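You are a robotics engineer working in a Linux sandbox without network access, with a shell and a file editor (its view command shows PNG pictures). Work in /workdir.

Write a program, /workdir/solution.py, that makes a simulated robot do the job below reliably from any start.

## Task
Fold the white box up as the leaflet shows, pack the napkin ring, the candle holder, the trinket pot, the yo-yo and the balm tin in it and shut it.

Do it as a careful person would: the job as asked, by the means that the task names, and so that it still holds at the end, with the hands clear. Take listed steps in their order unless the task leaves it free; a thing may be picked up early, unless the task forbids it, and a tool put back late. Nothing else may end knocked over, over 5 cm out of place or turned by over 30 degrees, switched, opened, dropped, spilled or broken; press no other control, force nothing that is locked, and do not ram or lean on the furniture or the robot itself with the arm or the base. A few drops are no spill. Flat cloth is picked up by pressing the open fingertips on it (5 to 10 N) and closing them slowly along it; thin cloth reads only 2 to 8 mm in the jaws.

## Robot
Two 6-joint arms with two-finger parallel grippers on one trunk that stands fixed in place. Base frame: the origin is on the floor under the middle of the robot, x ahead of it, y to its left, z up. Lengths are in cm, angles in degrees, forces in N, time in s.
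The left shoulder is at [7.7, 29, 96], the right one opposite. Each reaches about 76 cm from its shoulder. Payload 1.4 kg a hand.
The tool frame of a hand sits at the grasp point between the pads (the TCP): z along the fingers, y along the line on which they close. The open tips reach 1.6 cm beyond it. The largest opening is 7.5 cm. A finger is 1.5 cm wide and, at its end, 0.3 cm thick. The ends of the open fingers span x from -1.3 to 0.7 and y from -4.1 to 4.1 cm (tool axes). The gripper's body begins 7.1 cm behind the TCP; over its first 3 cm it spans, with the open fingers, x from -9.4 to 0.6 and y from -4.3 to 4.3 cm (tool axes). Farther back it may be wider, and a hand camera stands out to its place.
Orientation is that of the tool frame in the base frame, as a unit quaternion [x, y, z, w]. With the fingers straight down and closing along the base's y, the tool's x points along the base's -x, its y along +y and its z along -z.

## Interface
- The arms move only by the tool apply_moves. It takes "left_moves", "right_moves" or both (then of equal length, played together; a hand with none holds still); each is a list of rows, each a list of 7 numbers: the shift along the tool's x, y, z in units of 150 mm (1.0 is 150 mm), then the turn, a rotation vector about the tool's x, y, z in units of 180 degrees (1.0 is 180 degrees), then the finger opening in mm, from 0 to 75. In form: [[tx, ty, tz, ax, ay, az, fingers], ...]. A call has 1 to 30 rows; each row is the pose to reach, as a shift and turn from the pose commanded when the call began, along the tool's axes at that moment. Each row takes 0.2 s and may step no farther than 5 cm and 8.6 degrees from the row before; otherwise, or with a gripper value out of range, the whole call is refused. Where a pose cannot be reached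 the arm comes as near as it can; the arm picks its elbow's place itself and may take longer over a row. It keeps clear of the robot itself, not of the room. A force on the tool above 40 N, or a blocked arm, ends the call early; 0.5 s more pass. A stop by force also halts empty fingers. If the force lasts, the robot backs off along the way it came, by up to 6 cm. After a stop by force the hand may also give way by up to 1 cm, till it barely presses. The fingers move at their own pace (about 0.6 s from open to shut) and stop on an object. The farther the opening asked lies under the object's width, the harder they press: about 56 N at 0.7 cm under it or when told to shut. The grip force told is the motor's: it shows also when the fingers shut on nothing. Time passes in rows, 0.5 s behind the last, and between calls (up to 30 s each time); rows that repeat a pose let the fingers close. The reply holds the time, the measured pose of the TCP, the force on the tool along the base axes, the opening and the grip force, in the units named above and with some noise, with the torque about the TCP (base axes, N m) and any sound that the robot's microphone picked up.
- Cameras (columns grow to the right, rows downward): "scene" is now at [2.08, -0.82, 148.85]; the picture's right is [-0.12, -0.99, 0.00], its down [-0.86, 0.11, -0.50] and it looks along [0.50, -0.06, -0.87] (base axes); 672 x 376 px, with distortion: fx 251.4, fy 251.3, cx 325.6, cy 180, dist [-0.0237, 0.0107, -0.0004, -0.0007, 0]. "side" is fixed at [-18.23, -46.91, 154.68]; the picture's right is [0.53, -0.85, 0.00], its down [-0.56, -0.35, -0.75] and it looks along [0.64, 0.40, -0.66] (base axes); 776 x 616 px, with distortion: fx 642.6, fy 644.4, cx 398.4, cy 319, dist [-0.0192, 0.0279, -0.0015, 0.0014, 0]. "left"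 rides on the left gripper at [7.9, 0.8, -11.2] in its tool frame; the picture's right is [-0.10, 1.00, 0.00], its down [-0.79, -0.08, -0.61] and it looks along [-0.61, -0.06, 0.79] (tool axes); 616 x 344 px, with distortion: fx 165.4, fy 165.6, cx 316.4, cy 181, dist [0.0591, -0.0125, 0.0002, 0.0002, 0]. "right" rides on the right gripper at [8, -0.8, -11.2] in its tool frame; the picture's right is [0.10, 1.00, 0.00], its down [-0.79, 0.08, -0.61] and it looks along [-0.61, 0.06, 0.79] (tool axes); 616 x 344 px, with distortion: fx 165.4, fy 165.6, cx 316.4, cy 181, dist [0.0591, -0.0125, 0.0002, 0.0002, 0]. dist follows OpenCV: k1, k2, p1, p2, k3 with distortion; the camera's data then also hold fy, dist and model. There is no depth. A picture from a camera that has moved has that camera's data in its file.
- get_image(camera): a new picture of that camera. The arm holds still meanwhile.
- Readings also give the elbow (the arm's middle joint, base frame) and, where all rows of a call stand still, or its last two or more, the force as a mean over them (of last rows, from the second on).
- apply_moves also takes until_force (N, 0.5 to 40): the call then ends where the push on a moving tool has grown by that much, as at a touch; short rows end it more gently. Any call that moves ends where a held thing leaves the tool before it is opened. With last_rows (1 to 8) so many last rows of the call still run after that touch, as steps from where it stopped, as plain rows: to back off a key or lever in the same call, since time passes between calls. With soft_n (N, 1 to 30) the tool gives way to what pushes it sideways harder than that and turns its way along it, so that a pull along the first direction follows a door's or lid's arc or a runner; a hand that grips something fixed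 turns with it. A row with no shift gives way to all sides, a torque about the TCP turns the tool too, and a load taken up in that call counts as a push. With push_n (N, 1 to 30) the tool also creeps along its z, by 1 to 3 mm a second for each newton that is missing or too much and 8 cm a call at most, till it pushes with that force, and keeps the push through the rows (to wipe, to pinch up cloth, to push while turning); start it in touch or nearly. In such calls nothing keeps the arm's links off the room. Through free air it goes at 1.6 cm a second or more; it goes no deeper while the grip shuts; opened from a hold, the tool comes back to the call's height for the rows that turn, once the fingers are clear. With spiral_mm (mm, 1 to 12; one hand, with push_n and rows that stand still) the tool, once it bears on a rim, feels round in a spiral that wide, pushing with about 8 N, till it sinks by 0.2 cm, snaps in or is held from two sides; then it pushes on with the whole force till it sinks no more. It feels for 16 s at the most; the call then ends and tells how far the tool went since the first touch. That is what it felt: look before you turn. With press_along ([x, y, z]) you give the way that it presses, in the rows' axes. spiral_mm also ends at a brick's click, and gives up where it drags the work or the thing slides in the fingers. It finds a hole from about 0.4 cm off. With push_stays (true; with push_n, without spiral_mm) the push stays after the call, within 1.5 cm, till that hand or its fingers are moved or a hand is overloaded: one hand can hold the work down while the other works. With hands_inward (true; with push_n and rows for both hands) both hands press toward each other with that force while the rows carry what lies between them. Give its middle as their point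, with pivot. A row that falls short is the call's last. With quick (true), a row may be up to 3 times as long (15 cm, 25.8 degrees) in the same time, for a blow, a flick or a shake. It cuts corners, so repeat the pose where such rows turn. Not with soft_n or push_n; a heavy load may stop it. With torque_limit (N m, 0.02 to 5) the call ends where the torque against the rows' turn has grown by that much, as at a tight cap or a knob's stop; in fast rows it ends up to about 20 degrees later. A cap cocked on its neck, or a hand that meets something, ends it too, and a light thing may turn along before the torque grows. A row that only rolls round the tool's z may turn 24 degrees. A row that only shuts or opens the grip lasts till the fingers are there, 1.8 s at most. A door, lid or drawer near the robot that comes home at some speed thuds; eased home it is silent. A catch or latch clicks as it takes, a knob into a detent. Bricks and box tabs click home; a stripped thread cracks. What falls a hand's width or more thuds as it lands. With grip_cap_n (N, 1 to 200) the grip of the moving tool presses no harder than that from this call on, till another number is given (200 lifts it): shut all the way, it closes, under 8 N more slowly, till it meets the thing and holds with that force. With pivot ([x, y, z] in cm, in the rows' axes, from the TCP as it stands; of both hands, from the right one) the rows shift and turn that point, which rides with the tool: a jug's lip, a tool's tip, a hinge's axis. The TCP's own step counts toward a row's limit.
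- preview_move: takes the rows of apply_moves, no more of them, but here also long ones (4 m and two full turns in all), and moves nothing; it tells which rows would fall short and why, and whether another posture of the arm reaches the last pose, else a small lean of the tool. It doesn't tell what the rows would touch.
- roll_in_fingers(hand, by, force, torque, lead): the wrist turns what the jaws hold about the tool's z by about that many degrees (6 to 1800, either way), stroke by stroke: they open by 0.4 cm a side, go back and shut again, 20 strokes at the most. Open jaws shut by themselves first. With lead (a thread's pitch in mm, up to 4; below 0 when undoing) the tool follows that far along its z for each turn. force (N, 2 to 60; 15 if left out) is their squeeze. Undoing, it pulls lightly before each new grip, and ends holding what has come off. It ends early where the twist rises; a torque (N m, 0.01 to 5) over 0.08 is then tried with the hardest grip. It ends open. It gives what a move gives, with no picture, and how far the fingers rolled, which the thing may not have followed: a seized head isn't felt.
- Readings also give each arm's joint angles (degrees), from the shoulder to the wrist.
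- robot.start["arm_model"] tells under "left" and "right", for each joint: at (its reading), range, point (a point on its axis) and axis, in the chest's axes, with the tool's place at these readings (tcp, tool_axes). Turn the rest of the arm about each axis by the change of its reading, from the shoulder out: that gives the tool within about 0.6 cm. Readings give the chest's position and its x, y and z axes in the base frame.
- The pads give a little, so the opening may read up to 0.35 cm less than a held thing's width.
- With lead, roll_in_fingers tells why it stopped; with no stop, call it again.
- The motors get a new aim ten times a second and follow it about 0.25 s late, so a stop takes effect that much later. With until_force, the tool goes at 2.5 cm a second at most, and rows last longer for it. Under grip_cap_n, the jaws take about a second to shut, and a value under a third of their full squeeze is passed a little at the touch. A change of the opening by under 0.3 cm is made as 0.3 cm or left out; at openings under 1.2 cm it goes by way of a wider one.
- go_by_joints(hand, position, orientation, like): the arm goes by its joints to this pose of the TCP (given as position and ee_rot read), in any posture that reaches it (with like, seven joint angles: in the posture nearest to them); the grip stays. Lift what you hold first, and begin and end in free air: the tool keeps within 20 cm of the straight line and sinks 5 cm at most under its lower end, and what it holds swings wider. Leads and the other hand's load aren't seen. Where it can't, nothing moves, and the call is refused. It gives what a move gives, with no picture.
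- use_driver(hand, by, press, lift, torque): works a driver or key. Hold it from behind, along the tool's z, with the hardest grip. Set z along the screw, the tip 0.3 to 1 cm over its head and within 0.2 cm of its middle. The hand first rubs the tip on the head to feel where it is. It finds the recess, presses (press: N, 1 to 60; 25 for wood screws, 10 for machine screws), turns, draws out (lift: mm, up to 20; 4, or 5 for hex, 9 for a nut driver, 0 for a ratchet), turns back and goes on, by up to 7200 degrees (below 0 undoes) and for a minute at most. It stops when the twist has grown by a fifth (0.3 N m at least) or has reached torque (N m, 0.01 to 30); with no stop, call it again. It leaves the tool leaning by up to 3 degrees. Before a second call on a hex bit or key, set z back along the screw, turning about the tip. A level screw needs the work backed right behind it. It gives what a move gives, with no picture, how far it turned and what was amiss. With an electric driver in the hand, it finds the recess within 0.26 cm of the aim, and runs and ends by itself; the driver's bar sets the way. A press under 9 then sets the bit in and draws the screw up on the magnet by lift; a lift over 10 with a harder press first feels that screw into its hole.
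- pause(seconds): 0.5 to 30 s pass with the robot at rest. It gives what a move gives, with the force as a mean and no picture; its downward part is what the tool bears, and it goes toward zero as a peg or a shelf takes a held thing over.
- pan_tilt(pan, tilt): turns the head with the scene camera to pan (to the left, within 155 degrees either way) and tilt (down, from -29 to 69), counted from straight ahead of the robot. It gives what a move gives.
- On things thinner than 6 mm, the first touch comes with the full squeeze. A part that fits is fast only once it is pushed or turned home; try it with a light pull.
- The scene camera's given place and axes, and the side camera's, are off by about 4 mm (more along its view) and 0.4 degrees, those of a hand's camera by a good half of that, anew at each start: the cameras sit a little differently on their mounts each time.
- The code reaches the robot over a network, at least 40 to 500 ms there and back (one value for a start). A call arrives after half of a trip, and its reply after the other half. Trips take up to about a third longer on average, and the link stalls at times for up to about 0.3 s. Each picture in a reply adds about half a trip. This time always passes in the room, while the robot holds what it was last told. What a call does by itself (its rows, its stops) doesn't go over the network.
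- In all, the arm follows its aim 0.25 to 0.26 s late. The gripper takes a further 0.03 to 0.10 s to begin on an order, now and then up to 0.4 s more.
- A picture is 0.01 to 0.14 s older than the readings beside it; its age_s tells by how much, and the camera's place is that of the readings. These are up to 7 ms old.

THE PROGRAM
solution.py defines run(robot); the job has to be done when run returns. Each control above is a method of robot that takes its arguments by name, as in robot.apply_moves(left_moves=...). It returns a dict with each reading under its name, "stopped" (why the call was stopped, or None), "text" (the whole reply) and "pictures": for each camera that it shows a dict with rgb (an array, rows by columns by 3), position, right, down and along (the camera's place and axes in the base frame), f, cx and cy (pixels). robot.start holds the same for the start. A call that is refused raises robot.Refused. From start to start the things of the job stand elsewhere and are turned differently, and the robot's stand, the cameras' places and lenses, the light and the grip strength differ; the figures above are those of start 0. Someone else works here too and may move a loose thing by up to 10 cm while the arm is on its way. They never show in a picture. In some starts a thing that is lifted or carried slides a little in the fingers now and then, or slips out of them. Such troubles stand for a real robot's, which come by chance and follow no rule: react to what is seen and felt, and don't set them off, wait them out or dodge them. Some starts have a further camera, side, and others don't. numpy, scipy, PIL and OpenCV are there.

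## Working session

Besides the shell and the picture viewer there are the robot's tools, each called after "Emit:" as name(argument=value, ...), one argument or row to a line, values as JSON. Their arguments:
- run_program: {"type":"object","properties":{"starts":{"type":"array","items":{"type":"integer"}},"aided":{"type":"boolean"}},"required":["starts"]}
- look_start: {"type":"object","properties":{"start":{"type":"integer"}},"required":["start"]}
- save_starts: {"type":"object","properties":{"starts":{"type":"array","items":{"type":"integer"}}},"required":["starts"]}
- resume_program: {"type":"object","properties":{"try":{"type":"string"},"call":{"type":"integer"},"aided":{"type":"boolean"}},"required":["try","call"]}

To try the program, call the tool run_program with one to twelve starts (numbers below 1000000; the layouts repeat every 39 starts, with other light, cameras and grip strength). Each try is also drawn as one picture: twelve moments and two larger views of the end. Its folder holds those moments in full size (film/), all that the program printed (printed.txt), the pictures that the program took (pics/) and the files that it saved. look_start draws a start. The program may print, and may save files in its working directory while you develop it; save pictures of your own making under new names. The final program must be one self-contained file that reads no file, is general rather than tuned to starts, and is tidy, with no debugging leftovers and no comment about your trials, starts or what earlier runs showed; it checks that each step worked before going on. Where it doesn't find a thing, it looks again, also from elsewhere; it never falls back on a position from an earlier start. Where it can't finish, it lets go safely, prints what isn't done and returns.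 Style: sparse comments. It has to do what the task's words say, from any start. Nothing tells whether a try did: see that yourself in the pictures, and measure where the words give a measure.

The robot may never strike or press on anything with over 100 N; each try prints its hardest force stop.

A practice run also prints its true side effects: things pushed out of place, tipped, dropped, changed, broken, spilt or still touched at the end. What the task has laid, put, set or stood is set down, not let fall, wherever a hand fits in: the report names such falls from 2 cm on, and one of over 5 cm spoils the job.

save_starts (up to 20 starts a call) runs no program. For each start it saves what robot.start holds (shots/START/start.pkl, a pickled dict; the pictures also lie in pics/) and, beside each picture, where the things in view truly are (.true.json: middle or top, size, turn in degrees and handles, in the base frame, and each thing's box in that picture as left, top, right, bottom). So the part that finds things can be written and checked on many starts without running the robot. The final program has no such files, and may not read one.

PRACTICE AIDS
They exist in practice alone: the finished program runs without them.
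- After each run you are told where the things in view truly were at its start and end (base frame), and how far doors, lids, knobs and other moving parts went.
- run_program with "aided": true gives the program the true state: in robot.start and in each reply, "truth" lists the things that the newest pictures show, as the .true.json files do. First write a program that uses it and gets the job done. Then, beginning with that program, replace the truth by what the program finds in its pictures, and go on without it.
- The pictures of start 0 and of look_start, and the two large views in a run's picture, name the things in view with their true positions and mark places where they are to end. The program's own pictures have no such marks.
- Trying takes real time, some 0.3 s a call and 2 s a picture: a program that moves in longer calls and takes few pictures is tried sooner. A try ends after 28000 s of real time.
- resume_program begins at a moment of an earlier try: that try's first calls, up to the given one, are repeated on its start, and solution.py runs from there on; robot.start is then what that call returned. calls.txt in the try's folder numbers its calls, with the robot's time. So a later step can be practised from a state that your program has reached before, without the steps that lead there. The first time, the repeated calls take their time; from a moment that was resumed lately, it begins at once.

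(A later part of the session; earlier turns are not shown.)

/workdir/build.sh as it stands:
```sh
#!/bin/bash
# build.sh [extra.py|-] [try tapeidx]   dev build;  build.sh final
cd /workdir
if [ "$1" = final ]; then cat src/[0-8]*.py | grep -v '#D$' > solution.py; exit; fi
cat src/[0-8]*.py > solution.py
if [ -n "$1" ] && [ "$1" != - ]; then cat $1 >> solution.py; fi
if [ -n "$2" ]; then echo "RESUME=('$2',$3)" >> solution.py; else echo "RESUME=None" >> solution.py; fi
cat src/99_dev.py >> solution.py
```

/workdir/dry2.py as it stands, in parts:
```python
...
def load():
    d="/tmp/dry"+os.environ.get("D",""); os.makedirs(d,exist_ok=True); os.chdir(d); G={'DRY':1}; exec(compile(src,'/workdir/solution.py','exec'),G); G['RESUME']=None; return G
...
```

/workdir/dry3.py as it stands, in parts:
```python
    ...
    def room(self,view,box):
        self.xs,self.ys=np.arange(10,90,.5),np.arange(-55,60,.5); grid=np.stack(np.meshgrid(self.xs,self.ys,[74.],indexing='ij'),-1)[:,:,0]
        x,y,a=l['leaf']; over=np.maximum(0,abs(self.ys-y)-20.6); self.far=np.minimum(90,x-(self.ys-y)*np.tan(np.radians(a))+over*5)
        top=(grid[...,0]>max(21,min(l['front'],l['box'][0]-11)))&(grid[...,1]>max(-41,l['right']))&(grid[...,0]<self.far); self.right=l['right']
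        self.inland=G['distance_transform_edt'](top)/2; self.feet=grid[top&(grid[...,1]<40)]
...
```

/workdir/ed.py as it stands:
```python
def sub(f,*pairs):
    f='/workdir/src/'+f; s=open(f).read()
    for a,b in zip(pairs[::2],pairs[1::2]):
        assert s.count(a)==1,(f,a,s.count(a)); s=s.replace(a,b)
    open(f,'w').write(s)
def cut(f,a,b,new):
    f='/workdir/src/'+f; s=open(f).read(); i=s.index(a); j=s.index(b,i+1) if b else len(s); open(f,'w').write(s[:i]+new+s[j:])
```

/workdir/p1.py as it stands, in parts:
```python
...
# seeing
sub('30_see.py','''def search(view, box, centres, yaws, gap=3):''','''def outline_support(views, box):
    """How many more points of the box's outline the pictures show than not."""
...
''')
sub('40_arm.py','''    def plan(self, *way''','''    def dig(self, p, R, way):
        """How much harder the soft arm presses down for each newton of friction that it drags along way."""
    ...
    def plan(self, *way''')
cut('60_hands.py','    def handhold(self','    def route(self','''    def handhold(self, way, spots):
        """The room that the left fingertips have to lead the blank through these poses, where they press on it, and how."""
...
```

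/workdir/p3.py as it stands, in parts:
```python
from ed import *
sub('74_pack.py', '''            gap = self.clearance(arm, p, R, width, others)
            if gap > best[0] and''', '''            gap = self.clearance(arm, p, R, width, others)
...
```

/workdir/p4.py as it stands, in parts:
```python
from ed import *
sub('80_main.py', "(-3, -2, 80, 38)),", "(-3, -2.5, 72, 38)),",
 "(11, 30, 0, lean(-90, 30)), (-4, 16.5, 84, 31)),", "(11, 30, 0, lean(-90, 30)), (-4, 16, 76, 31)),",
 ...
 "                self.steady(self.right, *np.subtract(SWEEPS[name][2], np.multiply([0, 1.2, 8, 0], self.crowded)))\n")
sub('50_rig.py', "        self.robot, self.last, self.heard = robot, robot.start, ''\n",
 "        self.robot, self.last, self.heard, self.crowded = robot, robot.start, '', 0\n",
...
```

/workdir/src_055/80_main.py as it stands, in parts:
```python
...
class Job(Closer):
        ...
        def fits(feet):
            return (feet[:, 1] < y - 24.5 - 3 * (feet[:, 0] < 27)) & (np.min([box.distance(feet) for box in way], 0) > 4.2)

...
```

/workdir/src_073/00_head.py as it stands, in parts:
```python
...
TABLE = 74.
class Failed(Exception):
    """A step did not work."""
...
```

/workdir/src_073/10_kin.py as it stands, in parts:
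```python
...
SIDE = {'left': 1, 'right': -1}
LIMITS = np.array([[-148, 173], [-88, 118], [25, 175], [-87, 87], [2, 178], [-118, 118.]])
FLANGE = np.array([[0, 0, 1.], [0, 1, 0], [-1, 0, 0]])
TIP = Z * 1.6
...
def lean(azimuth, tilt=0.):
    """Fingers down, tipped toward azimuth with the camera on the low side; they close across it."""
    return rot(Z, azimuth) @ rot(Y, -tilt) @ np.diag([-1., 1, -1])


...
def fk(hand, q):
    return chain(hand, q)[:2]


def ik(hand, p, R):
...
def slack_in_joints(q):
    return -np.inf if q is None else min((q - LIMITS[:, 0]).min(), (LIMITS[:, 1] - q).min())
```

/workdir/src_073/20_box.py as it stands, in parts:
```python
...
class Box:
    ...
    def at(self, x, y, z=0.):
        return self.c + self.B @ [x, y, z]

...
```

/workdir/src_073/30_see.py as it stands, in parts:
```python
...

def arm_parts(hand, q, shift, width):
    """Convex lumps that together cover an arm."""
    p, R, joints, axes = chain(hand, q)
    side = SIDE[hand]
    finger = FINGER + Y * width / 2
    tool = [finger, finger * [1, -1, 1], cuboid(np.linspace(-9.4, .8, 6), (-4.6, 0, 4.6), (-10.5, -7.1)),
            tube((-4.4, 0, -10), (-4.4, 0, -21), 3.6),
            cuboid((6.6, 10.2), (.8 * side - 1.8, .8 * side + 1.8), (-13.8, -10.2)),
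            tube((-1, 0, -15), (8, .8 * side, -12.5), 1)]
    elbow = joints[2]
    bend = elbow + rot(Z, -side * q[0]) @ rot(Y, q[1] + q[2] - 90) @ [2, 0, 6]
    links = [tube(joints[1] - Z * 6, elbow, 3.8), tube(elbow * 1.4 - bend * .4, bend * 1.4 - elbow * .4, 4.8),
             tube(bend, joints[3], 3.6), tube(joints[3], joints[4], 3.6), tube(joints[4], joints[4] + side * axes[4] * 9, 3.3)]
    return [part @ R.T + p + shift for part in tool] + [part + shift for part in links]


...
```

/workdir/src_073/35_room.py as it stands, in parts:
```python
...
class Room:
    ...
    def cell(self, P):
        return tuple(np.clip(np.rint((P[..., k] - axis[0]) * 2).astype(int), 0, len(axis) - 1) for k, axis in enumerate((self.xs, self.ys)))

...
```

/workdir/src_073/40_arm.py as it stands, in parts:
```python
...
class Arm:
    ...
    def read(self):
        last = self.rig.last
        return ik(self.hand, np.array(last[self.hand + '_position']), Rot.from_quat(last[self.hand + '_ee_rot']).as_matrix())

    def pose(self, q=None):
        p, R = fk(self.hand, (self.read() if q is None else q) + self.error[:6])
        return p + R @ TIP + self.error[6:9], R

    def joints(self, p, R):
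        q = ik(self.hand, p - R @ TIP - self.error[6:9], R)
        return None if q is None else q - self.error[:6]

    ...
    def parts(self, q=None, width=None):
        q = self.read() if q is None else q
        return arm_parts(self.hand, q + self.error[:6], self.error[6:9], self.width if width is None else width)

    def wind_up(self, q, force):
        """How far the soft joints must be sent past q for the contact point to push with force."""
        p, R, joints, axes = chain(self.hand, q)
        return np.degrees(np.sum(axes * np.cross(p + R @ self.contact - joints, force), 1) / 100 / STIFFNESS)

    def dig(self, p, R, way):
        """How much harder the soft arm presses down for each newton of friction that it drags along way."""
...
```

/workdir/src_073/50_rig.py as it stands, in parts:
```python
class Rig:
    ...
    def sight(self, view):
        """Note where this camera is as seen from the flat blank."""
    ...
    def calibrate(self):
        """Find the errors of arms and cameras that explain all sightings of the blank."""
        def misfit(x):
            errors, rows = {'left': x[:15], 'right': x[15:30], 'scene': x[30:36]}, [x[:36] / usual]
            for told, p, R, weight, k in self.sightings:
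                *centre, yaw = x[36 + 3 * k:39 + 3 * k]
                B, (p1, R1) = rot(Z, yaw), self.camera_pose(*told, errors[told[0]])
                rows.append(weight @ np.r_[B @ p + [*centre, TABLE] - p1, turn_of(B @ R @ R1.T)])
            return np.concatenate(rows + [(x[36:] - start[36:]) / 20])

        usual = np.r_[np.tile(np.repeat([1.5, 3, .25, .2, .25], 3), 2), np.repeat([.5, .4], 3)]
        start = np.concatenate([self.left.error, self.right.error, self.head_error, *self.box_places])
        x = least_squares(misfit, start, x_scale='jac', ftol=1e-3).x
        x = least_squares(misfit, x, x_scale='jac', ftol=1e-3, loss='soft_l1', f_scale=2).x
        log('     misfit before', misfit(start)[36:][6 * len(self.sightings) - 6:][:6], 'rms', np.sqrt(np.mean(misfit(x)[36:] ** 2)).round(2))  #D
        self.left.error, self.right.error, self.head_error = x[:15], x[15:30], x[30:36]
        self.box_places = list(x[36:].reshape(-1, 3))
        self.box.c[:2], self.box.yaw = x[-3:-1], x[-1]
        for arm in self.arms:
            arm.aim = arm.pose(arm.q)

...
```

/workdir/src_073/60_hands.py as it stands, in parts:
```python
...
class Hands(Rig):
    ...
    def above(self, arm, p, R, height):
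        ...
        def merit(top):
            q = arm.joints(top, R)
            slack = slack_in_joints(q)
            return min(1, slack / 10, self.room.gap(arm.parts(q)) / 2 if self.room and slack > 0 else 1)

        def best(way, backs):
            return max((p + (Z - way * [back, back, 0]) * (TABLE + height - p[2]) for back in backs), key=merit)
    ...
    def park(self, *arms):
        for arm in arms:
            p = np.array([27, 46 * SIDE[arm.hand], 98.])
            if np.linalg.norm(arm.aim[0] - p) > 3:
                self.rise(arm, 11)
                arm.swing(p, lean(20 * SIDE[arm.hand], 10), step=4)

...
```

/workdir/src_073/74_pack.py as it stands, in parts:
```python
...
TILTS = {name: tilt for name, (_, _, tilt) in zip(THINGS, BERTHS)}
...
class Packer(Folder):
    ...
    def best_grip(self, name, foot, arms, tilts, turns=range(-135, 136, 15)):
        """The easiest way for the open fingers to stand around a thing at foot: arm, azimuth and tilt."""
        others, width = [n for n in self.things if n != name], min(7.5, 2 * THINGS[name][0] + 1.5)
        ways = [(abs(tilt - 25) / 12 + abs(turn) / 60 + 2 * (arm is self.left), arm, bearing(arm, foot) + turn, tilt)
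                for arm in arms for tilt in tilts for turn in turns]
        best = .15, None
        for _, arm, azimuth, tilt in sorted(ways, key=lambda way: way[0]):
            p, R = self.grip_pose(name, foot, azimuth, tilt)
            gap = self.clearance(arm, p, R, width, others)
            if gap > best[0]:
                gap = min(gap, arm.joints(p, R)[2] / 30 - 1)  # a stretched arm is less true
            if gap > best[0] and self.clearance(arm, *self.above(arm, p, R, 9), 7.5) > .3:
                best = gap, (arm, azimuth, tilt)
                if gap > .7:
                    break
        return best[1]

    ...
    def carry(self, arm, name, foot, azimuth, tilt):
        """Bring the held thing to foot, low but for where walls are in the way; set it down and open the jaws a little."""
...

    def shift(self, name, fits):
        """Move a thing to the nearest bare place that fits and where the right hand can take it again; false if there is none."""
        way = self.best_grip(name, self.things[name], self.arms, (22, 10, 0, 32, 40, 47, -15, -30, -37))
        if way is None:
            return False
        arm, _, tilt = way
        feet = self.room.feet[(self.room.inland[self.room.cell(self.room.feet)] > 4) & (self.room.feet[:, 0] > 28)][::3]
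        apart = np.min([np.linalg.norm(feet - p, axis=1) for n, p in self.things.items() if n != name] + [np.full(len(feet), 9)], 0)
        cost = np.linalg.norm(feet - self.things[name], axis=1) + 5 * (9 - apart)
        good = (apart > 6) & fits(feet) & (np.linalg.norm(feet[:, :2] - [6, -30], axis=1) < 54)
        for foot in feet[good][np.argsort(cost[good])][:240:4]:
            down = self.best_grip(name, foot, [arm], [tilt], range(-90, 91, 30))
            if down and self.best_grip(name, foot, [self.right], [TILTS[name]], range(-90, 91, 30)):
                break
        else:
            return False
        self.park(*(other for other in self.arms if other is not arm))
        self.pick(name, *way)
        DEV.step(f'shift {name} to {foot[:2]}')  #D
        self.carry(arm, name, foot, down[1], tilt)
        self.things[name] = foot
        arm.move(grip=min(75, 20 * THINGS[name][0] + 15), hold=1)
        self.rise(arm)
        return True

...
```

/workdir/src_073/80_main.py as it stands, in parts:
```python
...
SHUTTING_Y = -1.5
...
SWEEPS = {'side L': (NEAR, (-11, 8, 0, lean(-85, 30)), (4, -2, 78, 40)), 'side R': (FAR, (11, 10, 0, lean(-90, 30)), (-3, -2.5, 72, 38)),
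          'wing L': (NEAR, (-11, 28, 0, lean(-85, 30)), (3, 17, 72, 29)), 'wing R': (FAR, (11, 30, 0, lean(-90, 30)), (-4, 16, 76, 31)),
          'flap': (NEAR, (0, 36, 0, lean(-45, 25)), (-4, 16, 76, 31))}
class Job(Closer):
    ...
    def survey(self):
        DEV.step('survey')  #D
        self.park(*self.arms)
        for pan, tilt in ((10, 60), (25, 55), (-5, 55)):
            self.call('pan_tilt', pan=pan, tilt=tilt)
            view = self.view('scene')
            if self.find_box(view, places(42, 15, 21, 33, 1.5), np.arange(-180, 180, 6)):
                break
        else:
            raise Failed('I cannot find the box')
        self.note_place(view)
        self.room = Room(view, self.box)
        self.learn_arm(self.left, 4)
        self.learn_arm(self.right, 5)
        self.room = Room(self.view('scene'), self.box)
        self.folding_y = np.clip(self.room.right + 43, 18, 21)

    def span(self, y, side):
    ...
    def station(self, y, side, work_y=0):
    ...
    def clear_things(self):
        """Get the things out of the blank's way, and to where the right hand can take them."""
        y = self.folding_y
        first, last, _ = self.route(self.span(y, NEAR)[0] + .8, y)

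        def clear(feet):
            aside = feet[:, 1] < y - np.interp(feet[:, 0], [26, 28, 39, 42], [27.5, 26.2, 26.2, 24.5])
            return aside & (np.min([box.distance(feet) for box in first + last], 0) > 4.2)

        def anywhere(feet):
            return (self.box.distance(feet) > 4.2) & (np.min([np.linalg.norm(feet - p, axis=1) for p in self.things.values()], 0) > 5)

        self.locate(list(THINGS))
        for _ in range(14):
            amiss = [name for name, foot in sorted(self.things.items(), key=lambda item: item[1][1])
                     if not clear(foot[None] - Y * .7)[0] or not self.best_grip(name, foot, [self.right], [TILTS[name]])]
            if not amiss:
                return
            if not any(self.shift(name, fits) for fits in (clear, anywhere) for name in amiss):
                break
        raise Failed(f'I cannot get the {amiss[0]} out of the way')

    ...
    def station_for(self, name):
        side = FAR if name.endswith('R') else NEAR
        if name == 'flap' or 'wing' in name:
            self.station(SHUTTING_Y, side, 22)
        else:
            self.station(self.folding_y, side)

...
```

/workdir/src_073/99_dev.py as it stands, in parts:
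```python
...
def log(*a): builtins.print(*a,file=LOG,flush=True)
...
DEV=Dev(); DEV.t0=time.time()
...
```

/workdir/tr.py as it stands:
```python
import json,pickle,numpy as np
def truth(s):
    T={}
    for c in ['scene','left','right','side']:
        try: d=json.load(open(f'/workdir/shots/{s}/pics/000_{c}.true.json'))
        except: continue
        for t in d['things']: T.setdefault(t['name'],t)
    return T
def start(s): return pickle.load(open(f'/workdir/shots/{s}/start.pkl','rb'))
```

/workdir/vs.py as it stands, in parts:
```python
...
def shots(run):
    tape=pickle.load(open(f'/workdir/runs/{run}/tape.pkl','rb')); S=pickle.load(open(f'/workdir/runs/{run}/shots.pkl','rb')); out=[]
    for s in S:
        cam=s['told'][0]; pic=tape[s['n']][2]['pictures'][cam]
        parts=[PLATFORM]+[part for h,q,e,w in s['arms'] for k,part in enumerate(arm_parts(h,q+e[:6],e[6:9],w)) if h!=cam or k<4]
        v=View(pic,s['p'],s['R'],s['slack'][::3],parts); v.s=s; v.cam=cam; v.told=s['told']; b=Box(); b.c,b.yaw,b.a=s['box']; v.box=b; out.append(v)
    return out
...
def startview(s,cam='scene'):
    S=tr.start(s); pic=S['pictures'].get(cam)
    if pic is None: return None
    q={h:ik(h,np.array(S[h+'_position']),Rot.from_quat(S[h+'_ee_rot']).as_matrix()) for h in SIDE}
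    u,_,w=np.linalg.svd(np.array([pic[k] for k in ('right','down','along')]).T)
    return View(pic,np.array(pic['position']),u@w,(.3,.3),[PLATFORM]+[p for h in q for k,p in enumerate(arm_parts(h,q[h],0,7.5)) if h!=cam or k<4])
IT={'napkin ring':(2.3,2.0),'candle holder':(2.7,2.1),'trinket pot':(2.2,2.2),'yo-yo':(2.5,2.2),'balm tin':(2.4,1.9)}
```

```bash
cd /workdir && cat > p5.py <<'EOF'
from ed import *
sub('30_see.py','def arm_parts(hand, q, shift, width):','def arm_parts(hand, q, width):',
 "return [part @ R.T + p + shift for part in tool] + [part + shift for part in links]","return [part @ R.T + p for part in tool] + links")
sub('40_arm.py','''        q = self.read() if q is None else q
        return arm_parts(self.hand, q + self.error[:6], self.error[6:9], self.width if width is None else width)
''','''        q = self.read() if q is None else q
        p, R = self.pose(q)
        true = ik(self.hand, p - R @ TIP, R)
        return arm_parts(self.hand, q if true is None else true, self.width if width is None else width)

    def bend(self, p, R):
        """The elbow's angle, as read or as it truly is. A stretched arm strays from its readings."""
        return min(0 if q is None else q[2] for q in (self.joints(p, R), ik(self.hand, p - R @ TIP, R)))
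''')
sub('50_rig.py','''        def misfit(x):
            errors, rows = {'left': x[:15], 'right': x[15:30], 'scene': x[30:36]}, [x[:36] / usual]
''','''        def unusual(hand, error):
            # with the hand ahead of the shoulder, the fingers lie near their readings however far the wrist is off
            shift = error[6:9] + fk(hand, AHEAD + error[:6])[0] - fk(hand, AHEAD)[0]
            return np.r_[error[:6], shift, error[9:]] / np.repeat([.7, 3, .3, .2, .25], 3)

        def misfit(x):
            errors = {'left': x[:15], 'right': x[15:30], 'scene': x[30:36]}
            rows = [unusual(hand, errors[hand]) for hand in SIDE] + [errors['scene'] / np.repeat([.5, .4], 3)]
''','''        usual = np.r_[np.tile(np.repeat([1.5, 3, .25, .2, .25], 3), 2), np.repeat([.5, .4], 3)]
''','')
sub('10_kin.py','FLANGE = np','AHEAD = np.array([0, 20, 85, 75, 90, 0.])\nFLANGE = np')
sub('60_hands.py','''            slack = slack_in_joints(q)
            return min(1, slack / 10, self.room.gap(arm.parts(q)) / 2 if self.room and slack > 0 else 1)
''','''            slack = slack_in_joints(q)
            gap = self.room.gap(arm.parts(q)) if self.room and slack > 0 else 2
            return min(1, slack / 10, gap / 2, (arm.bend(top, R) - 25) / 27)
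''')
sub('74_pack.py',"gap = min(gap, arm.joints(p, R)[2] / 30 - 1)  # a stretched arm is less true","gap = min(gap, arm.bend(p, R) / 30 - 1)")
sub('80_main.py','''            self.station(SHUTTING_Y, side, 22)
        else:''','''            x, y, *grasp = SWEEPS['wing L'][2]
            within_reach = (SHUTTING_Y - back for back in np.arange(0, 5, .5)
                            if self.right.bend(np.array([39 + x, SHUTTING_Y - back + y, TABLE]), lean(*grasp)) > 46)
            self.station(next(within_reach, SHUTTING_Y - 5), side, 22)
        else:''')
EOF
python3 p5.py && sed -i 's/arm_parts(h,q+e\[:6\],e\[6:9\],w)/arm_parts(h,_true(h,q,e),w)/; s/arm_parts(h,q\[h\],0,7.5)/arm_parts(h,q[h],7.5)/' vs.py && cat >> vs.py <<'EOF'
def _true(h,q,e):
    p,R=fk(h,q+e[:6]); t=ik(h,p+e[6:9],R); return q if t is None else t
EOF
grep -n "arm_parts" *.py | grep -v "^solution\|^p5\|^vs.py" | head; cat dry3.py
```

```text
geo.py:13:    L,R=np.concatenate(arm_parts('left',ql,0,wl)),np.concatenate(arm_parts('right',qr,0,wr))
geo.py:16:    parts=arm_parts(h,q,0,w); P=np.concatenate(parts[:6]+parts[8:]); return (P[:,0]-(P[:,2]-74)*.42).max()
see.py:20:def arm_parts(hand, q, shift, width):
t1.py:5:    parts=[PLATFORM]+[p for h in SIDE for p in arm_parts(h,readq(S,h),0,7.5)]
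t18.py:15:        q0=tq('right',*pr,np.zeros(9)); P=np.concatenate(arm_parts('right',q0,np.zeros(3),0)[:6]); C.append(box.distance(P,standing=True).min())
t2.py:10:        parts=arm_parts('left',q,0,7); P=np.concatenate(parts[:6]); o.append((round(slack_in_joints(q)),b.distance(P,True).min().round(1)))
t7.py:9:    P=arm_parts('right',q+e[:6],e[6:9],0)
# dry run of the whole job with vision stubbed; prints clearances per step
import sys,pickle,os,copy,numpy as np
from scipy.spatial import cKDTree
from dry2 import Fake,load,tr
Ls=pickle.load(open('/workdir/layouts.pkl','rb'))
SELF=[(0,.8,.3,5),(1,8.2,7.1,2.9),(2,1.5,.5,3),(3,-3.5,-5.8,6.7),(3,8.8,-12,1),(0,-23.8,1.6,9.3),(0,-5.5,-.7,4),(1,5.8,6.7,3.1),(2,-4.5,-2.4,3.6)]
SR=np.array([v[3] for v in SELF]); SK=np.array([v[0]==3 for v in SELF])
def one(s,only=None,quiet=False):
    G=load(); g=type('g',(),G); f=Fake(s); l=Ls[s]; Rig=G['Rig']; DEV=G['DEV']; rot=G['rot']; X,Y,Z=np.eye(3); TH=G['THINGS']
    def find(self,*a): self.box.c[:2]=l['box'][:2]; self.box.yaw=l['box'][2]; return True
    def room(self,view,box):
        self.xs,self.ys=np.arange(10,90,.5),np.arange(-55,60,.5); grid=np.stack(np.meshgrid(self.xs,self.ys,[74.],indexing='ij'),-1)[:,:,0]
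        x,y,a=l['leaf']; over=np.maximum(0,abs(self.ys-y)-20.6); self.far=np.minimum(90,x-(self.ys-y)*np.tan(np.radians(a))+over*5)
        top=(grid[...,0]>max(21,min(l['front'],l['box'][0]-11)))&(grid[...,1]>max(-41,l['right']))&(grid[...,0]<self.far); self.right=l['right']
        self.inland=G['distance_transform_edt'](top)/2; self.feet=grid[top&(grid[...,1]<40)]
    def look(self,*c,loose=None):
        for n in loose or {}:
            if DEV.tag.startswith('pry') and self.box.a[n]<10 and f.pried==DEV.tag: self.box.a[n]=22
            if DEV.tag.startswith('sweep') and n in DEV.tag and self.box.a[n]>40: self.box.a[n]=54 if n=='flap' else 91
            if DEV.tag.startswith('ease') and n in DEV.tag: self.box.a[n]=86
            f.pried=DEV.tag
        return 0
    def see(self,view,name,feet,*_): self.things[name]=np.r_[l['items'][name],74.] if name not in f.was else feet[np.linalg.norm(feet-np.r_[f.was[name]],axis=1).argmin()]; f.seen.add(name); return True
    f.seen=set(); f.was={}; _pick=G['Packer'].pick
    def pick(self,name,*a): f.was[name]=self.things[name]; _pick(self,name,*a)
    _shift=G['Packer'].shift
    def shift(self,name,*a):
        r=_shift(self,name,*a); f.was[name]=self.things[name]; return r
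    G['Packer'].shift=shift
    G['Packer'].pick=pick
    def inside(self,name):
        self.hover(self.right,*self.box.pose(0,0,0,G['lean'](90,29)),grip=75,height=11); sx,sy,_=G['BERTHS'][list(TH).index(name)]; self.packed[name]=np.array([3.9*sx,4.2*sy,.3]); return True
    G['Packer'].look_inside=inside
    OFF=eval(os.environ.get('OFF','None')); _drag=G['Hands'].drag
    def drag(self,*a):
        _drag(self,*a)
        if OFF: self.box.c=self.box.c+[OFF[0],OFF[1],0]; self.box.yaw=OFF[2]
    G['Hands'].drag=drag
    G['Hands'].stroke=lambda self,tip,way:self.left.to(self.left.aim[0]+way*[1,1,0],step=.7)
    G['Closer'].find_lid=lambda *a:0; G['Closer'].look_at_lid=lambda self,states:self.box.a.update(back=90,lid=58)
    f.pried=0; Rig.find_box=find; Rig.sight=lambda *a:1; Rig.look=look; Rig.view=lambda *a:0; G['Room'].__init__=room; G['Packer'].see=see; G['Packer'].holds=lambda *a:True
    def spheres(h,q):
        p,R,J,_=G['chain'](h,q); sg=G['SIDE'][h]; A=rot(Z,-sg*q[0])@rot(Y,q[1]+q[2]-90); W=A@rot(Y,q[3]); V=W@rot(Z,sg*(q[4]-90))
        F=[(A,J[3]),(W,J[3]),(V,J[4]),(R,p)]; return np.array([F[k][1]+F[k][0]@[x,0,z] for k,x,z,r in SELF])
    OUT={}
    def hook(r,kw):
        j=DEV.rig; tag=DEV.tag
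        for h in G['SIDE']:
            if h+'_moves' in kw and kw[h+'_moves'][-1][6]==0 and tag.startswith(('pry','lift')): r[h+'_width']=5.2 if tag[0]=='p' else .3
        if tag=='front' and kw['right_moves'][-1][6]==0: r['right_width']=1.2
        if tag=='seat': r['heard']='click, click' if j.right.grip==12.5 else ''
        if j.room is None or only is None or not tag.startswith(only): return
        o=OUT.setdefault(tag,{}); n=len(next(iter(DEV.chunk.values())))
        def note(k,d,w=''):
            if d<o.get(k,(99,))[0]: o[k]=(round(float(d),1),w)
        for i in range(n-1,-1,-2):
            P={};S={}
            for a in j.arms:
                q,w=(DEV.chunk[a.hand][i][7:],DEV.chunk[a.hand][i][6]/10) if a.hand in DEV.chunk else (a.q,a.grip/10)
                parts=a.parts(q,w); P[a.hand]=np.concatenate(parts[:6]); S[a.hand]=spheres(a.hand,q); H=P[a.hand]
                if a.hand not in DEV.chunk: continue
                m=np.minimum(q-G['LIMITS'][:,0],G['LIMITS'][:,1]-q); note('lim',m.min()/4,a.hand[0]+str(m.argmin()+1))
                note('leaf',j.room.to_leaflet(np.concatenate(parts[:6]+parts[8:])),a.hand[0])
                note('plat',np.linalg.norm(np.maximum(0,np.c_[H[:,0]-17.3,abs(H[:,1])-45.5,abs(H[:,2]-86.5)-3]),axis=1).min(),a.hand[0])
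                note('table',np.concatenate(parts[2:6])[:,2].min()-74,a.hand[0])
                b=copy.deepcopy(j.box); fr=b.frames()
                for nm,walls in zip(G['PANELS'],G['PANEL_WALLS']):
                    if nm not in DEV.touch and any(abs(b.a[x])>3 for x in G['lineage'](nm)):
                        Q=(H-fr[nm][1])@fr[nm][0]; note('box',np.hypot(np.maximum(0,(Q[:,:2]@walls[:,:2].T+walls[:,2]).max(1)),Q[:,2]).min()-.15,a.hand[0]+' '+nm)
                for nm,p in j.things.items():
                    if nm not in tag and abs(j.box.local(p)[:2]).max()>7.5 and p[2]<74.1 or tag.startswith('pack') and nm not in tag:
                        d=H-p; note('thing',np.maximum(np.hypot(d[:,0],d[:,1])-TH[nm][0],d[:,2]-TH[nm][1]).min(),a.hand[0]+' '+nm)
            note('hands',cKDTree(P['left']).query(P['right'],distance_upper_bound=9)[0].min())
            note('self',(np.linalg.norm(S['left'][:,None]-S['right'][None],axis=2)-SR[:,None]-SR[None]+50*(SK[:,None]&SK[None])).min())
    f.hook=hook; G['print']=lambda *a:'Stopped' in a[0] and print(s,DEV.tag,a[0][:90]); G['run'](f); t=open('log.txt').read()
    for k,o in OUT.items():
        o=' '.join(f'{a} {d}({w})' for a,(d,w) in o.items() if d<LIMIT)
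        if o: print(f'  {k:22}',o)
    print(s,'dry ok, t=',round(f.now['time_s']),'shifts',t.count('== shift'),'drags',t.count('== drag'),*[l for l in t.splitlines() if 'FAILED' in l][:2]) if 'Traceback' not in t else print(s,DEV.tag,[x.split(' in ')[-1] for x in t[t.index('Traceback'):].splitlines() if 'File' in x][3:],t.splitlines()[-3])
LIMIT=float(os.environ.get('LIMIT',1.5))
if __name__=='__main__':
    only=os.environ.get('ONLY'); only=None if only is None else tuple(only.split(','))
    for s in map(int,sys.argv[1:]): one(s,only)
```

```bash
cd /workdir && cat > p6.py <<'EOF'
from ed import *
sub('80_main.py','''            x, y, *grasp = SWEEPS['wing L'][2]
            within_reach = (SHUTTING_Y - back for back in np.arange(0, 5, .5)
                            if self.right.bend(np.array([39 + x, SHUTTING_Y - back + y, TABLE]), lean(*grasp)) > 46)
            self.station(next(within_reach, SHUTTING_Y - 5), side, 22)
''','''            self.station(self.within_reach(SHUTTING_Y, 'wing L'), side, 22)
''','''        self.folding_y = np.clip(self.room.right + 43, 18, 21)
''','''        self.folding_y = self.within_reach(np.clip(self.room.right + 43, 18, 21), 'side L')

    def within_reach(self, y, name):
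        """Lessen the box's y till the right hand can hold it for this fold with a bent elbow."""
        *at, azimuth, tilt = SWEEPS[name][2]
        for y in y - np.arange(0, 5, .5):
            if self.right.bend(np.array([39 + at[0], y + at[1], TABLE]), lean(azimuth, tilt)) > 47:
                break
        return y
''')
EOF
python3 p6.py && ./build.sh && python3 -c "
import pickle
L=pickle.load(open('layouts.pkl','rb')); print({k:round(L[k]['right'],1) for k in range(39)})" && (time python3 dry3.py $(seq 0 19) > /tmp/d1.txt 2>&1; cat /tmp/d1.txt)
```

```text
{0: np.float64(-25.0), 1: np.float64(-36.0), 2: np.float64(-25.5), 3: np.float64(-36.0), 4: np.float64(-21.0), 5: np.float64(-26.0), 6: np.float64(-40.5), 7: np.float64(-19.5), 8: np.float64(-35.0), 9: np.float64(-25.0), 10: np.float64(-25.5), 11: np.float64(-41.0), 12: np.float64(-25.5), 13: np.float64(-25.0), 14: np.float64(-26.0), 15: np.float64(-35.5), 16: np.float64(-50.0), 17: np.float64(-31.5), 18: np.float64(-29.0), 19: np.float64(-33.0), 20: np.float64(-36.5), 21: np.float64(-26.5), 22: np.float64(-31.0), 23: np.float64(-31.0), 24: np.float64(-21.0), 25: np.float64(-36.5), 26: np.float64(-31.0), 27: np.float64(-30.0), 28: np.float64(-30.0), 29: np.float64(-26.5), 30: np.float64(-20.5), 31: np.float64(-30.0), 32: np.float64(-20.5), 33: np.float64(-25.5), 34: np.float64(-20.5), 35: np.float64(-30.0), 36: np.float64(-26.5), 37: np.float64(-31.0), 38: np.float64(-31.0)}
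0 dry ok, t= 992 shifts 2 drags 1
1 dry ok, t= 970 shifts 1 drags 1
2 dry ok, t= 1007 shifts 3 drags 1
3 dry ok, t= 946 shifts 0 drags 1
4 dry ok, t= 1000 shifts 2 drags 1
5 dry ok, t= 1011 shifts 3 drags 1
6 dry ok, t= 955 shifts 0 drags 1
7 dry ok, t= 993 shifts 2 drags 1
8 dry ok, t= 907 shifts 0 drags 1
9 dry ok, t= 1006 shifts 3 drags 1
10 dry ok, t= 1010 shifts 3 drags 1
11 dry ok, t= 984 shifts 1 drags 1
12 dry ok, t= 1024 shifts 3 drags 1
13 dry ok, t= 1012 shifts 3 drags 1
14 dry ok, t= 990 shifts 2 drags 1
15 dry ok, t= 1267 shifts 3 drags 9
16 dry ok, t= 939 shifts 0 drags 1
17 dry ok, t= 976 shifts 1 drags 1
18 dry ok, t= 903 shifts 0 drags 1
19 dry ok, t= 973 shifts 1 drags 1
real	1m10.927s
user	1m10.658s
sys	0m0.206s
```

```bash
cd /workdir && python3 - <<'EOF'
s=open('dry3.py').read()
s=s.replace("Rig.sight=lambda *a:1;","Rig.sight=sight;")
s=s.replace("    f.pried=0;","""    def sight(self,*a):
        if os.environ.get('ERR'):
            F=pickle.load(open('/workdir/truefit.pkl','rb')); k=s if os.environ['ERR']=='own' else int(os.environ['ERR'])
            for a in self.arms:
                if (k,a.hand) in F: a.error=F[k,a.hand][0]; a.aim=a.pose(a.q)
        return 1
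    f.pried=0;""")
s=s.replace("print(s,'dry ok, t=',","print(s,'y',DEV.rig.folding_y,'tows',t.count('== tow'),'dry ok, t=',")
open('dry3.py','w').write(s)
EOF
(ERR=own python3 dry3.py $(seq 20 38) > /tmp/d1.txt 2>&1 &  sleep 1; mkdir -p /tmp/dry2; ERR=own python3 dry3.py $(seq 0 19) > /tmp/d2.txt 2>&1; wait); cat /tmp/d2.txt /tmp/d1.txt; grep -n "chdir" dry2.py
```

```text
0 y 18.0 tows 1 dry ok, t= 993 shifts 0 drags 0
1 y 18.0 tows 2 dry ok, t= 970 shifts 2 drags 1      shut i  FAILED Failed('I cannot get the trinket pot out of the way')
2 y 18.0 tows 2 dry ok, t= 1008 shifts 3 drags 1
3 y 18.0 tows 2 dry ok, t= 946 shifts 0 drags 1
4 y 21.0 tows 2 dry ok, t= 1000 shifts 2 drags 1
5 y 18.0 tows 2 dry ok, t= 1012 shifts 3 drags 1
6 y 18.0 tows 2 dry ok, t= 955 shifts 3 drags 1
7 y 21.0 tows 2 dry ok, t= 992 shifts 1 drags 1
8 y 18.0 tows 2 dry ok, t= 907 shifts 1 drags 1
9 y 18.0 tows 2 dry ok, t= 1006 shifts 2 drags 1
10 y 18.0 tows 3 dry ok, t= 1010 shifts 3 drags 1
11 y 18.0 tows 2 dry ok, t= 979 shifts 0 drags 1
12 y 18.0 tows 2 dry ok, t= 1024 shifts 0 drags 0
13 y 18.0 tows 2 dry ok, t= 1012 shifts 2 drags 1
14 y 18.0 tows 2 dry ok, t= 989 shifts 4 drags 1
15 y 18.0 tows 6 dry ok, t= 1267 shifts 2 drags 8
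16 y 18.0 tows 0 dry ok, t= 939 shifts 0 drags 0
17 y 18.0 tows 2 dry ok, t= 976 shifts 1 drags 2
18 y 18.0 tows 1 dry ok, t= 907 shifts 1 drags 1
19 y 18.0 tows 2 dry ok, t= 973 shifts 1 drags 1
20 y 18.0 tows 2 dry ok, t= 980 shifts 2 drags 1
21 y 18.0 tows 2 dry ok, t= 1070 shifts 3 drags 1
22 y 18.0 tows 0 dry ok, t= 979 shifts 0 drags 0
23 y 18.0 tows 0 dry ok, t= 996 shifts 0 drags 0
24 y 21.0 tows 2 dry ok, t= 983 shifts 3 drags 1
25 y 18.0 tows 1 dry ok, t= 1012 shifts 0 drags 1
26 y 18.0 tows 2 dry ok, t= 1012 shifts 2 drags 1
27 y 18.0 tows 1 dry ok, t= 979 shifts 0 drags 1
28 y 18.0 tows 2 dry ok, t= 967 shifts 3 drags 1
29 y 18.0 tows 1 dry ok, t= 947 shifts 3 drags 0
30 y 21.0 tows 0 dry ok, t= 1011 shifts 1 drags 1
31 y 18.0 tows 0 dry ok, t= 943 shifts 0 drags 0
32 y 21.0 tows 2 dry ok, t= 1004 shifts 3 drags 2
33 y 18.0 tows 2 dry ok, t= 994 shifts 2 drags 1
34 y 19.0 tows 3 dry ok, t= 1016 shifts 3 drags 1
35 y 18.0 tows 2 dry ok, t= 1007 shifts 0 drags 1
36 y 18.0 tows 0 dry ok, t= 1021 shifts 0 drags 1
37 y 18.0 tows 1 dry ok, t= 959 shifts 1 drags 1
38 y 18.0 tows 2 dry ok, t= 972 shifts 1 drags 1
26:    d="/tmp/dry"+os.environ.get("D",""); os.makedirs(d,exist_ok=True); os.chdir(d); G={'DRY':1}; exec(compile(src,'/workdir/solution.py','exec'),G); G['RESUME']=None; return G
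```

```bash
cd /workdir && (D=a ERR=own python3 dry3.py 20 21 22 23 32 34 > /tmp/d1.txt 2>&1 &  D=b ERR=own python3 dry3.py 0 1 2 15 16 17 > /tmp/d2.txt 2>&1; wait); cat /tmp/d2.txt /tmp/d1.txt
```

```text
0 y 18.0 tows 2 dry ok, t= 993 shifts 2 drags 1
1 y 18.0 tows 2 dry ok, t= 970 shifts 1 drags 1
2 y 18.0 tows 2 dry ok, t= 1008 shifts 3 drags 1
15 y 18.0 tows 6 dry ok, t= 1267 shifts 3 drags 9
16 y 18.0 tows 2 dry ok, t= 939 shifts 0 drags 1
17 y 18.0 tows 2 dry ok, t= 976 shifts 1 drags 1
20 y 18.0 tows 2 dry ok, t= 980 shifts 1 drags 1
21 y 18.0 tows 2 dry ok, t= 1070 shifts 4 drags 2   FAILED Failed('I cannot get the trinket pot out of the way')
22 y 18.0 tows 2 dry ok, t= 979 shifts 1 drags 1
23 y 18.0 tows 2 dry ok, t= 996 shifts 2 drags 1
32 y 21.0 tows 2 dry ok, t= 1004 shifts 3 drags 1
34 y 19.0 tows 3 dry ok, t= 1016 shifts 4 drags 1
```

```bash
cd /workdir && D=a ERR=own python3 dry3.py 21; grep -n "==\|FAILED" /tmp/drya/log.txt | head -30; D=a python3 dry3.py 21; grep -n "==\|FAILED" /tmp/drya/log.txt | head -24; python3 -c "
import pickle
L=pickle.load(open('layouts.pkl','rb')); print(L[21])"; grep "==\|FAILED" runs/07[01]_start21/log.txt | head -24
```

```text
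21 y 18.0 tows 2 dry ok, t= 1070 shifts 4 drags 2   FAILED Failed('I cannot get the trinket pot out of the way')
1:== survey #0 t=0 real=0
2:== learn left #3 t=5 real=0
3:== learn right #9 t=22 real=0
4:== pick napkin ring right -20 -37 #15 t=41 real=1
6:== shift napkin ring to [ 28.5 -16. ] #19 t=51 real=1
11:== pick balm tin right 37 22 #26 t=62 real=1
13:== shift balm tin to [ 37. -11.] #30 t=71 real=1
18:== pick candle holder right -4 -37 #37 t=82 real=2
20:== shift candle holder to [28.5 -8.5] #41 t=91 real=2
25:  FAILED Failed('I cannot get the trinket pot out of the way')
26:== pick trinket pot right 5 -37 #54 t=116 real=4
28:== shift trinket pot to [ 37. -20.] #58 t=127 real=4
33:== drag 39.0 18.0 #67 t=144 real=5
35:== steady right 6.5 -12.2 #74 t=156 real=6
43:== learn right #107 t=217 real=6
44:== learn left #113 t=237 real=6
45:== pry inner #121 t=262 real=6
56:== drag 38.2 18.0 #140 t=303 real=6
58:== pry side R #148 t=315 real=7
64:== pry side L #158 t=337 real=7
70:== steady right 4.0 -2.0 #171 t=362 real=7
72:== sweep side L #175 t=373 real=7
79:== steady right -3.0 -2.5 #189 t=400 real=7
81:== sweep side R #195 t=410 real=7
90:== steady right 0 -5.5 #211 t=439 real=7
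92:== ear back ear L #217 t=448 real=7
97:== ear back ear R #227 t=470 real=7
102:== steady left 0 3.7 #239 t=495 real=7
104:== ear front ear L #243 t=501 real=7
109:== ear front ear R #253 t=523 real=7
21 y 18.0 tows 2 dry ok, t= 1058 shifts 4 drags 2   FAILED Failed('I cannot get the trinket pot out of the way')
1:== survey #0 t=0 real=0
2:== learn left #3 t=5 real=0
3:== learn right #9 t=22 real=0
4:== pick napkin ring right -20 -37 #15 t=41 real=1
6:== shift napkin ring to [ 28.5 -16. ] #19 t=51 real=1
11:== pick balm tin right 37 22 #26 t=62 real=1
13:== shift balm tin to [ 37. -11.] #30 t=71 real=1
18:== pick candle holder right -4 -37 #37 t=82 real=2
20:== shift candle holder to [28.5 -8.5] #41 t=91 real=2
25:  FAILED Failed('I cannot get the trinket pot out of the way')
26:== pick trinket pot right 5 -37 #54 t=116 real=4
28:== shift trinket pot to [ 37. -20.] #58 t=127 real=4
33:== drag 39.0 18.0 #67 t=144 real=5
35:== steady right 6.5 -12.2 #74 t=156 real=6
42:== learn right #100 t=206 real=6
43:== learn left #106 t=226 real=6
44:== pry inner #114 t=250 real=6
55:== drag 38.2 18.0 #133 t=291 real=6
57:== pry side R #141 t=303 real=6
63:== pry side L #151 t=325 real=6
69:== steady right 4.0 -2.0 #164 t=351 real=6
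71:== sweep side L #168 t=361 real=6
79:== steady right -3.0 -2.5 #183 t=390 real=6
81:== sweep side R #189 t=400 real=6
{'leaf': (np.float64(59.5), np.float64(32.0), np.float64(-10.5)), 'right': np.float64(-26.5), 'front': np.float64(19.0), 'box': (np.float64(36.3), np.float64(14.7), 39.0), 'items': {'napkin ring': [22.3, -16.3], 'candle holder': [21.5, -6.8], 'trinket pot': [19.8, 3.0], 'yo-yo': [50.1, -10.5], 'balm tin': [34.2, -8.6]}}grep: runs/07[01]_start21/log.txt: No such file or directory
```

```bash
cd /workdir && grep "==\|FAILED" runs/072_start60/log.txt | head -16; cat > x6.py <<'EOF'
_bg=Packer.best_grip
def _bg2(self,name,foot,arms,tilts,*a):
    r=_bg(self,name,foot,arms,tilts,*a)
    if name=='trinket pot' and DEV.n>40 and DEV.n<60: log('   bg',DEV.n,foot[:2],[x.hand for x in arms],tilts,r and r[1:])
    return r
Packer.best_grip=_bg2
EOF
./build.sh x6.py; D=a python3 dry3.py 21; grep "bg\|FAILED" /tmp/drya/log.txt | awk 'NR<8 || NR%12==0' | head -40; ./build.sh
```

```text
== survey #0 t=0 real=0
== learn left #4 t=6 real=11
== learn right #18 t=27 real=48
== pick napkin ring right -21 -30 #34 t=51 real=91
== shift napkin ring to [ 28.5 -16.5] #39 t=64 real=106
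== pick balm tin right 36 22 #46 t=74 real=121
== shift balm tin to [ 35.5 -11. ] #51 t=84 real=133
== pick candle holder right 39 -30 #58 t=94 real=146
== shift candle holder to [28.5 -9. ] #63 t=103 real=158
== pick trinket pot right -9 -37 #70 t=115 real=176
== shift trinket pot to [ 37. -20.] #75 t=126 real=188
== drag 39.0 18.0 #85 t=143 real=213
== steady right 6.5 -12.2 #96 t=158 real=236
  FAILED Blocked('right hand out of reach, approached as far as the arm can')
== drag 39.0 18.0 #108 t=176 real=261
== steady right 6.5 -12.2 #108 t=176 real=262
21 y 18.0 tows 2 dry ok, t= 1058 shifts 4 drags 2   FAILED Failed('I cannot get the trinket pot out of the way')
   bg 48 [19.8  3. ] ['left', 'right'] (22, 10, 0, 32, 40, 47, -15, -30, -37) (np.float64(-2.9279197620072352), -37)
   bg 48 [ 37. -20.] ['left'] [-37] None
   bg 48 [ 38.5 -20. ] ['left'] [-37] None
   bg 48 [ 38. -21.] ['left'] [-37] None
   bg 48 [ 40. -20.] ['left'] [-37] None
   bg 48 [ 39.5 -21. ] ['left'] [-37] None
   bg 48 [ 43.5 -17.5] ['left'] [-37] None
   bg 48 [ 44.5 -18.5] ['left'] [-37] None
   bg 48 [ 47.5 -21.5] ['left'] [-37] None
   bg 48 [ 33.  -20.5] ['left'] [-37] None
   bg 48 [ 42.5 -13.5] ['left'] [-37] None
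   bg 48 [ 48.5 -16.5] ['left'] [-37] None
   bg 48 [ 40.5 -22. ] ['left'] [-37] None
   bg 48 [ 39.5 -18. ] ['left'] [-37] None
   bg 48 [ 40. -17.] ['left'] [-37] None
   bg 48 [ 52.5 -18.5] ['left'] [-37] None
   bg 48 [ 59. -21.] ['left'] [-37] None
```

```bash
cd /workdir && cat > p7.py <<'EOF'
from ed import *
cut('74_pack.py','    def shift(self, name, fits):','        self.park(*(other for other','''    def new_place(self, name, arm, tilt, fits):
        """The nearest bare place that fits and where the right hand can take a thing again, and the azimuth to set it down with."""
        feet = self.room.feet[(self.room.inland[self.room.cell(self.room.feet)] > 4) & (self.room.feet[:, 0] > 28)][::3]
        apart = np.min([np.linalg.norm(feet - p, axis=1) for n, p in self.things.items() if n != name] + [np.full(len(feet), 9)], 0)
        cost = np.linalg.norm(feet - self.things[name], axis=1) + 5 * (9 - apart)
        good = (apart > 6) & fits(feet) & (np.linalg.norm(feet[:, :2] - [6, -30], axis=1) < 54)
        for foot in feet[good][np.argsort(cost[good])][:240:4]:
            down = self.best_grip(name, foot, [arm], [tilt], range(-90, 91, 30))
            if down and self.best_grip(name, foot, [self.right], [TILTS[name]], range(-90, 91, 30)):
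                return foot, down[1]
        return None

    def shift(self, name, fits):
        """Move a thing to a place that fits; false if there is none."""
        for arms in (self.arms, [self.right], [self.left]):
            way = self.best_grip(name, self.things[name], arms, (22, 10, 0, 32, 40, 47, -15, -30, -37))
            place = way and self.new_place(name, way[0], way[2], fits)
            if place:
                break
        else:
            return False
        (arm, _, tilt), (foot, azimuth) = way, place
''')
sub('74_pack.py','self.carry(arm, name, foot, down[1], tilt)','self.carry(arm, name, foot, azimuth, tilt)')
EOF
cat ed.py; python3 p7.py && sed -n '/def new_place/,/def berth/p' src/74_pack.py && ./build.sh && (D=a ERR=own python3 dry3.py 21 34 32 > /tmp/d1.txt 2>&1 &  D=b ERR=34 python3 dry3.py 4 7 30 24 > /tmp/d2.txt 2>&1; wait); cat /tmp/d2.txt /tmp/d1.txt
```

```text
def sub(f,*pairs):
    f='/workdir/src/'+f; s=open(f).read()
    for a,b in zip(pairs[::2],pairs[1::2]):
        assert s.count(a)==1,(f,a,s.count(a)); s=s.replace(a,b)
    open(f,'w').write(s)
def cut(f,a,b,new):
    f='/workdir/src/'+f; s=open(f).read(); i=s.index(a); j=s.index(b,i+1) if b else len(s); open(f,'w').write(s[:i]+new+s[j:])
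    def new_place(self, name, arm, tilt, fits):
        """The nearest bare place that fits and where the right hand can take a thing again, and the azimuth to set it down with."""
        feet = self.room.feet[(self.room.inland[self.room.cell(self.room.feet)] > 4) & (self.room.feet[:, 0] > 28)][::3]
        apart = np.min([np.linalg.norm(feet - p, axis=1) for n, p in self.things.items() if n != name] + [np.full(len(feet), 9)], 0)
        cost = np.linalg.norm(feet - self.things[name], axis=1) + 5 * (9 - apart)
        good = (apart > 6) & fits(feet) & (np.linalg.norm(feet[:, :2] - [6, -30], axis=1) < 54)
        for foot in feet[good][np.argsort(cost[good])][:240:4]:
            down = self.best_grip(name, foot, [arm], [tilt], range(-90, 91, 30))
            if down and self.best_grip(name, foot, [self.right], [TILTS[name]], range(-90, 91, 30)):
                return foot, down[1]
        return None

    def shift(self, name, fits):
        """Move a thing to a place that fits; false if there is none."""
        for arms in (self.arms, [self.right], [self.left]):
            way = self.best_grip(name, self.things[name], arms, (22, 10, 0, 32, 40, 47, -15, -30, -37))
            place = way and self.new_place(name, way[0], way[2], fits)
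            if place:
                break
        else:
            return False
        (arm, _, tilt), (foot, azimuth) = way, place
        self.park(*(other for other in self.arms if other is not arm))
        self.pick(name, *way)
        DEV.step(f'shift {name} to {foot[:2]}')  #D
        self.carry(arm, name, foot, azimuth, tilt)
        self.things[name] = foot
        arm.move(grip=min(75, 20 * THINGS[name][0] + 15), hold=1)
        self.rise(arm)
        return True

    def berth(self, radius):
4 y 19.0 tows 3 dry ok, t= 1028 shifts 2 drags 1
7 shift trinket pot to [ 47. -15.] ['run', 'run', 'attempt', 'failed'] RuntimeError: too many failures
30 y 19.0 tows 3 dry ok, t= 1051 shifts 4 drags 1
24 shift trinket pot to [ 56. -11.] ['run', 'run', 'attempt', 'failed'] RuntimeError: too many failures
21 y 18.0 tows 2 dry ok, t= 1058 shifts 4 drags 2
34 y 19.0 tows 3 dry ok, t= 1016 shifts 4 drags 1
32 y 21.0 tows 2 dry ok, t= 1004 shifts 3 drags 1
```

```bash
cd /workdir && python3 - <<'EOF'
from ed import *
sub('80_main.py',"""        raise Failed(f'I cannot get the {amiss[0]} out of the way')""","""        self.folding_y = min(21, y + 1)
        raise Failed(f'I cannot get the {amiss[0]} out of the way')""")
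EOF
./build.sh && (D=a ERR=34 python3 dry3.py 7 > /tmp/d1.txt 2>&1 &  D=b ERR=34 python3 dry3.py 24 > /tmp/d2.txt 2>&1; wait); cat /tmp/d2.txt /tmp/d1.txt
```

```text
24 shift trinket pot to [ 56. -11.] ['run', 'run', 'attempt', 'failed'] RuntimeError: too many failures
7 shift trinket pot to [ 47. -15.] ['run', 'run', 'attempt', 'failed'] RuntimeError: too many failures
```

```bash
cd /workdir && grep "==\|FAILED" /tmp/drya/log.txt | cut -c1-120 | head -40; python3 -c "
import pickle
L=pickle.load(open('layouts.pkl','rb')); print(L[7]); print(L[24])"
```

```text
== survey #0 t=0 real=0
== learn left #3 t=5 real=0
== learn right #9 t=21 real=0
== pick trinket pot right 41 22 #15 t=41 real=0
== shift trinket pot to [ 47. -15.] #19 t=52 real=0
  FAILED Failed('I cannot get the napkin ring out of the way')
  FAILED Failed('I cannot get the napkin ring out of the way')
  FAILED Failed('I cannot get the napkin ring out of the way')
  FAILED Failed('I cannot get the napkin ring out of the way')
  FAILED Failed('I cannot get the napkin ring out of the way')
  FAILED Failed('I cannot get the napkin ring out of the way')
  FAILED Failed('I cannot get the napkin ring out of the way')
{'leaf': (np.float64(71.0), np.float64(24.5), np.float64(4.5)), 'right': np.float64(-19.5), 'front': np.float64(29.0), 'box': (np.float64(41.5), np.float64(28.0), 7.0), 'items': {'napkin ring': [66.0, -5.6], 'candle holder': [55.2, -9.5], 'trinket pot': [41.6, 1.4], 'yo-yo': [35.3, -10.7], 'balm tin': [43.6, -6.9]}}
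{'leaf': (np.float64(67.0), np.float64(41.0), np.float64(1.5)), 'right': np.float64(-21.0), 'front': np.float64(28.0), 'box': (np.float64(48.0), np.float64(15.1), 3.0), 'items': {'napkin ring': [31.7, 1.1], 'candle holder': [35.8, -12.3], 'trinket pot': [70.0, 12.7], 'yo-yo': [69.1, -5.1], 'balm tin': [47.0, -9.4]}}
```

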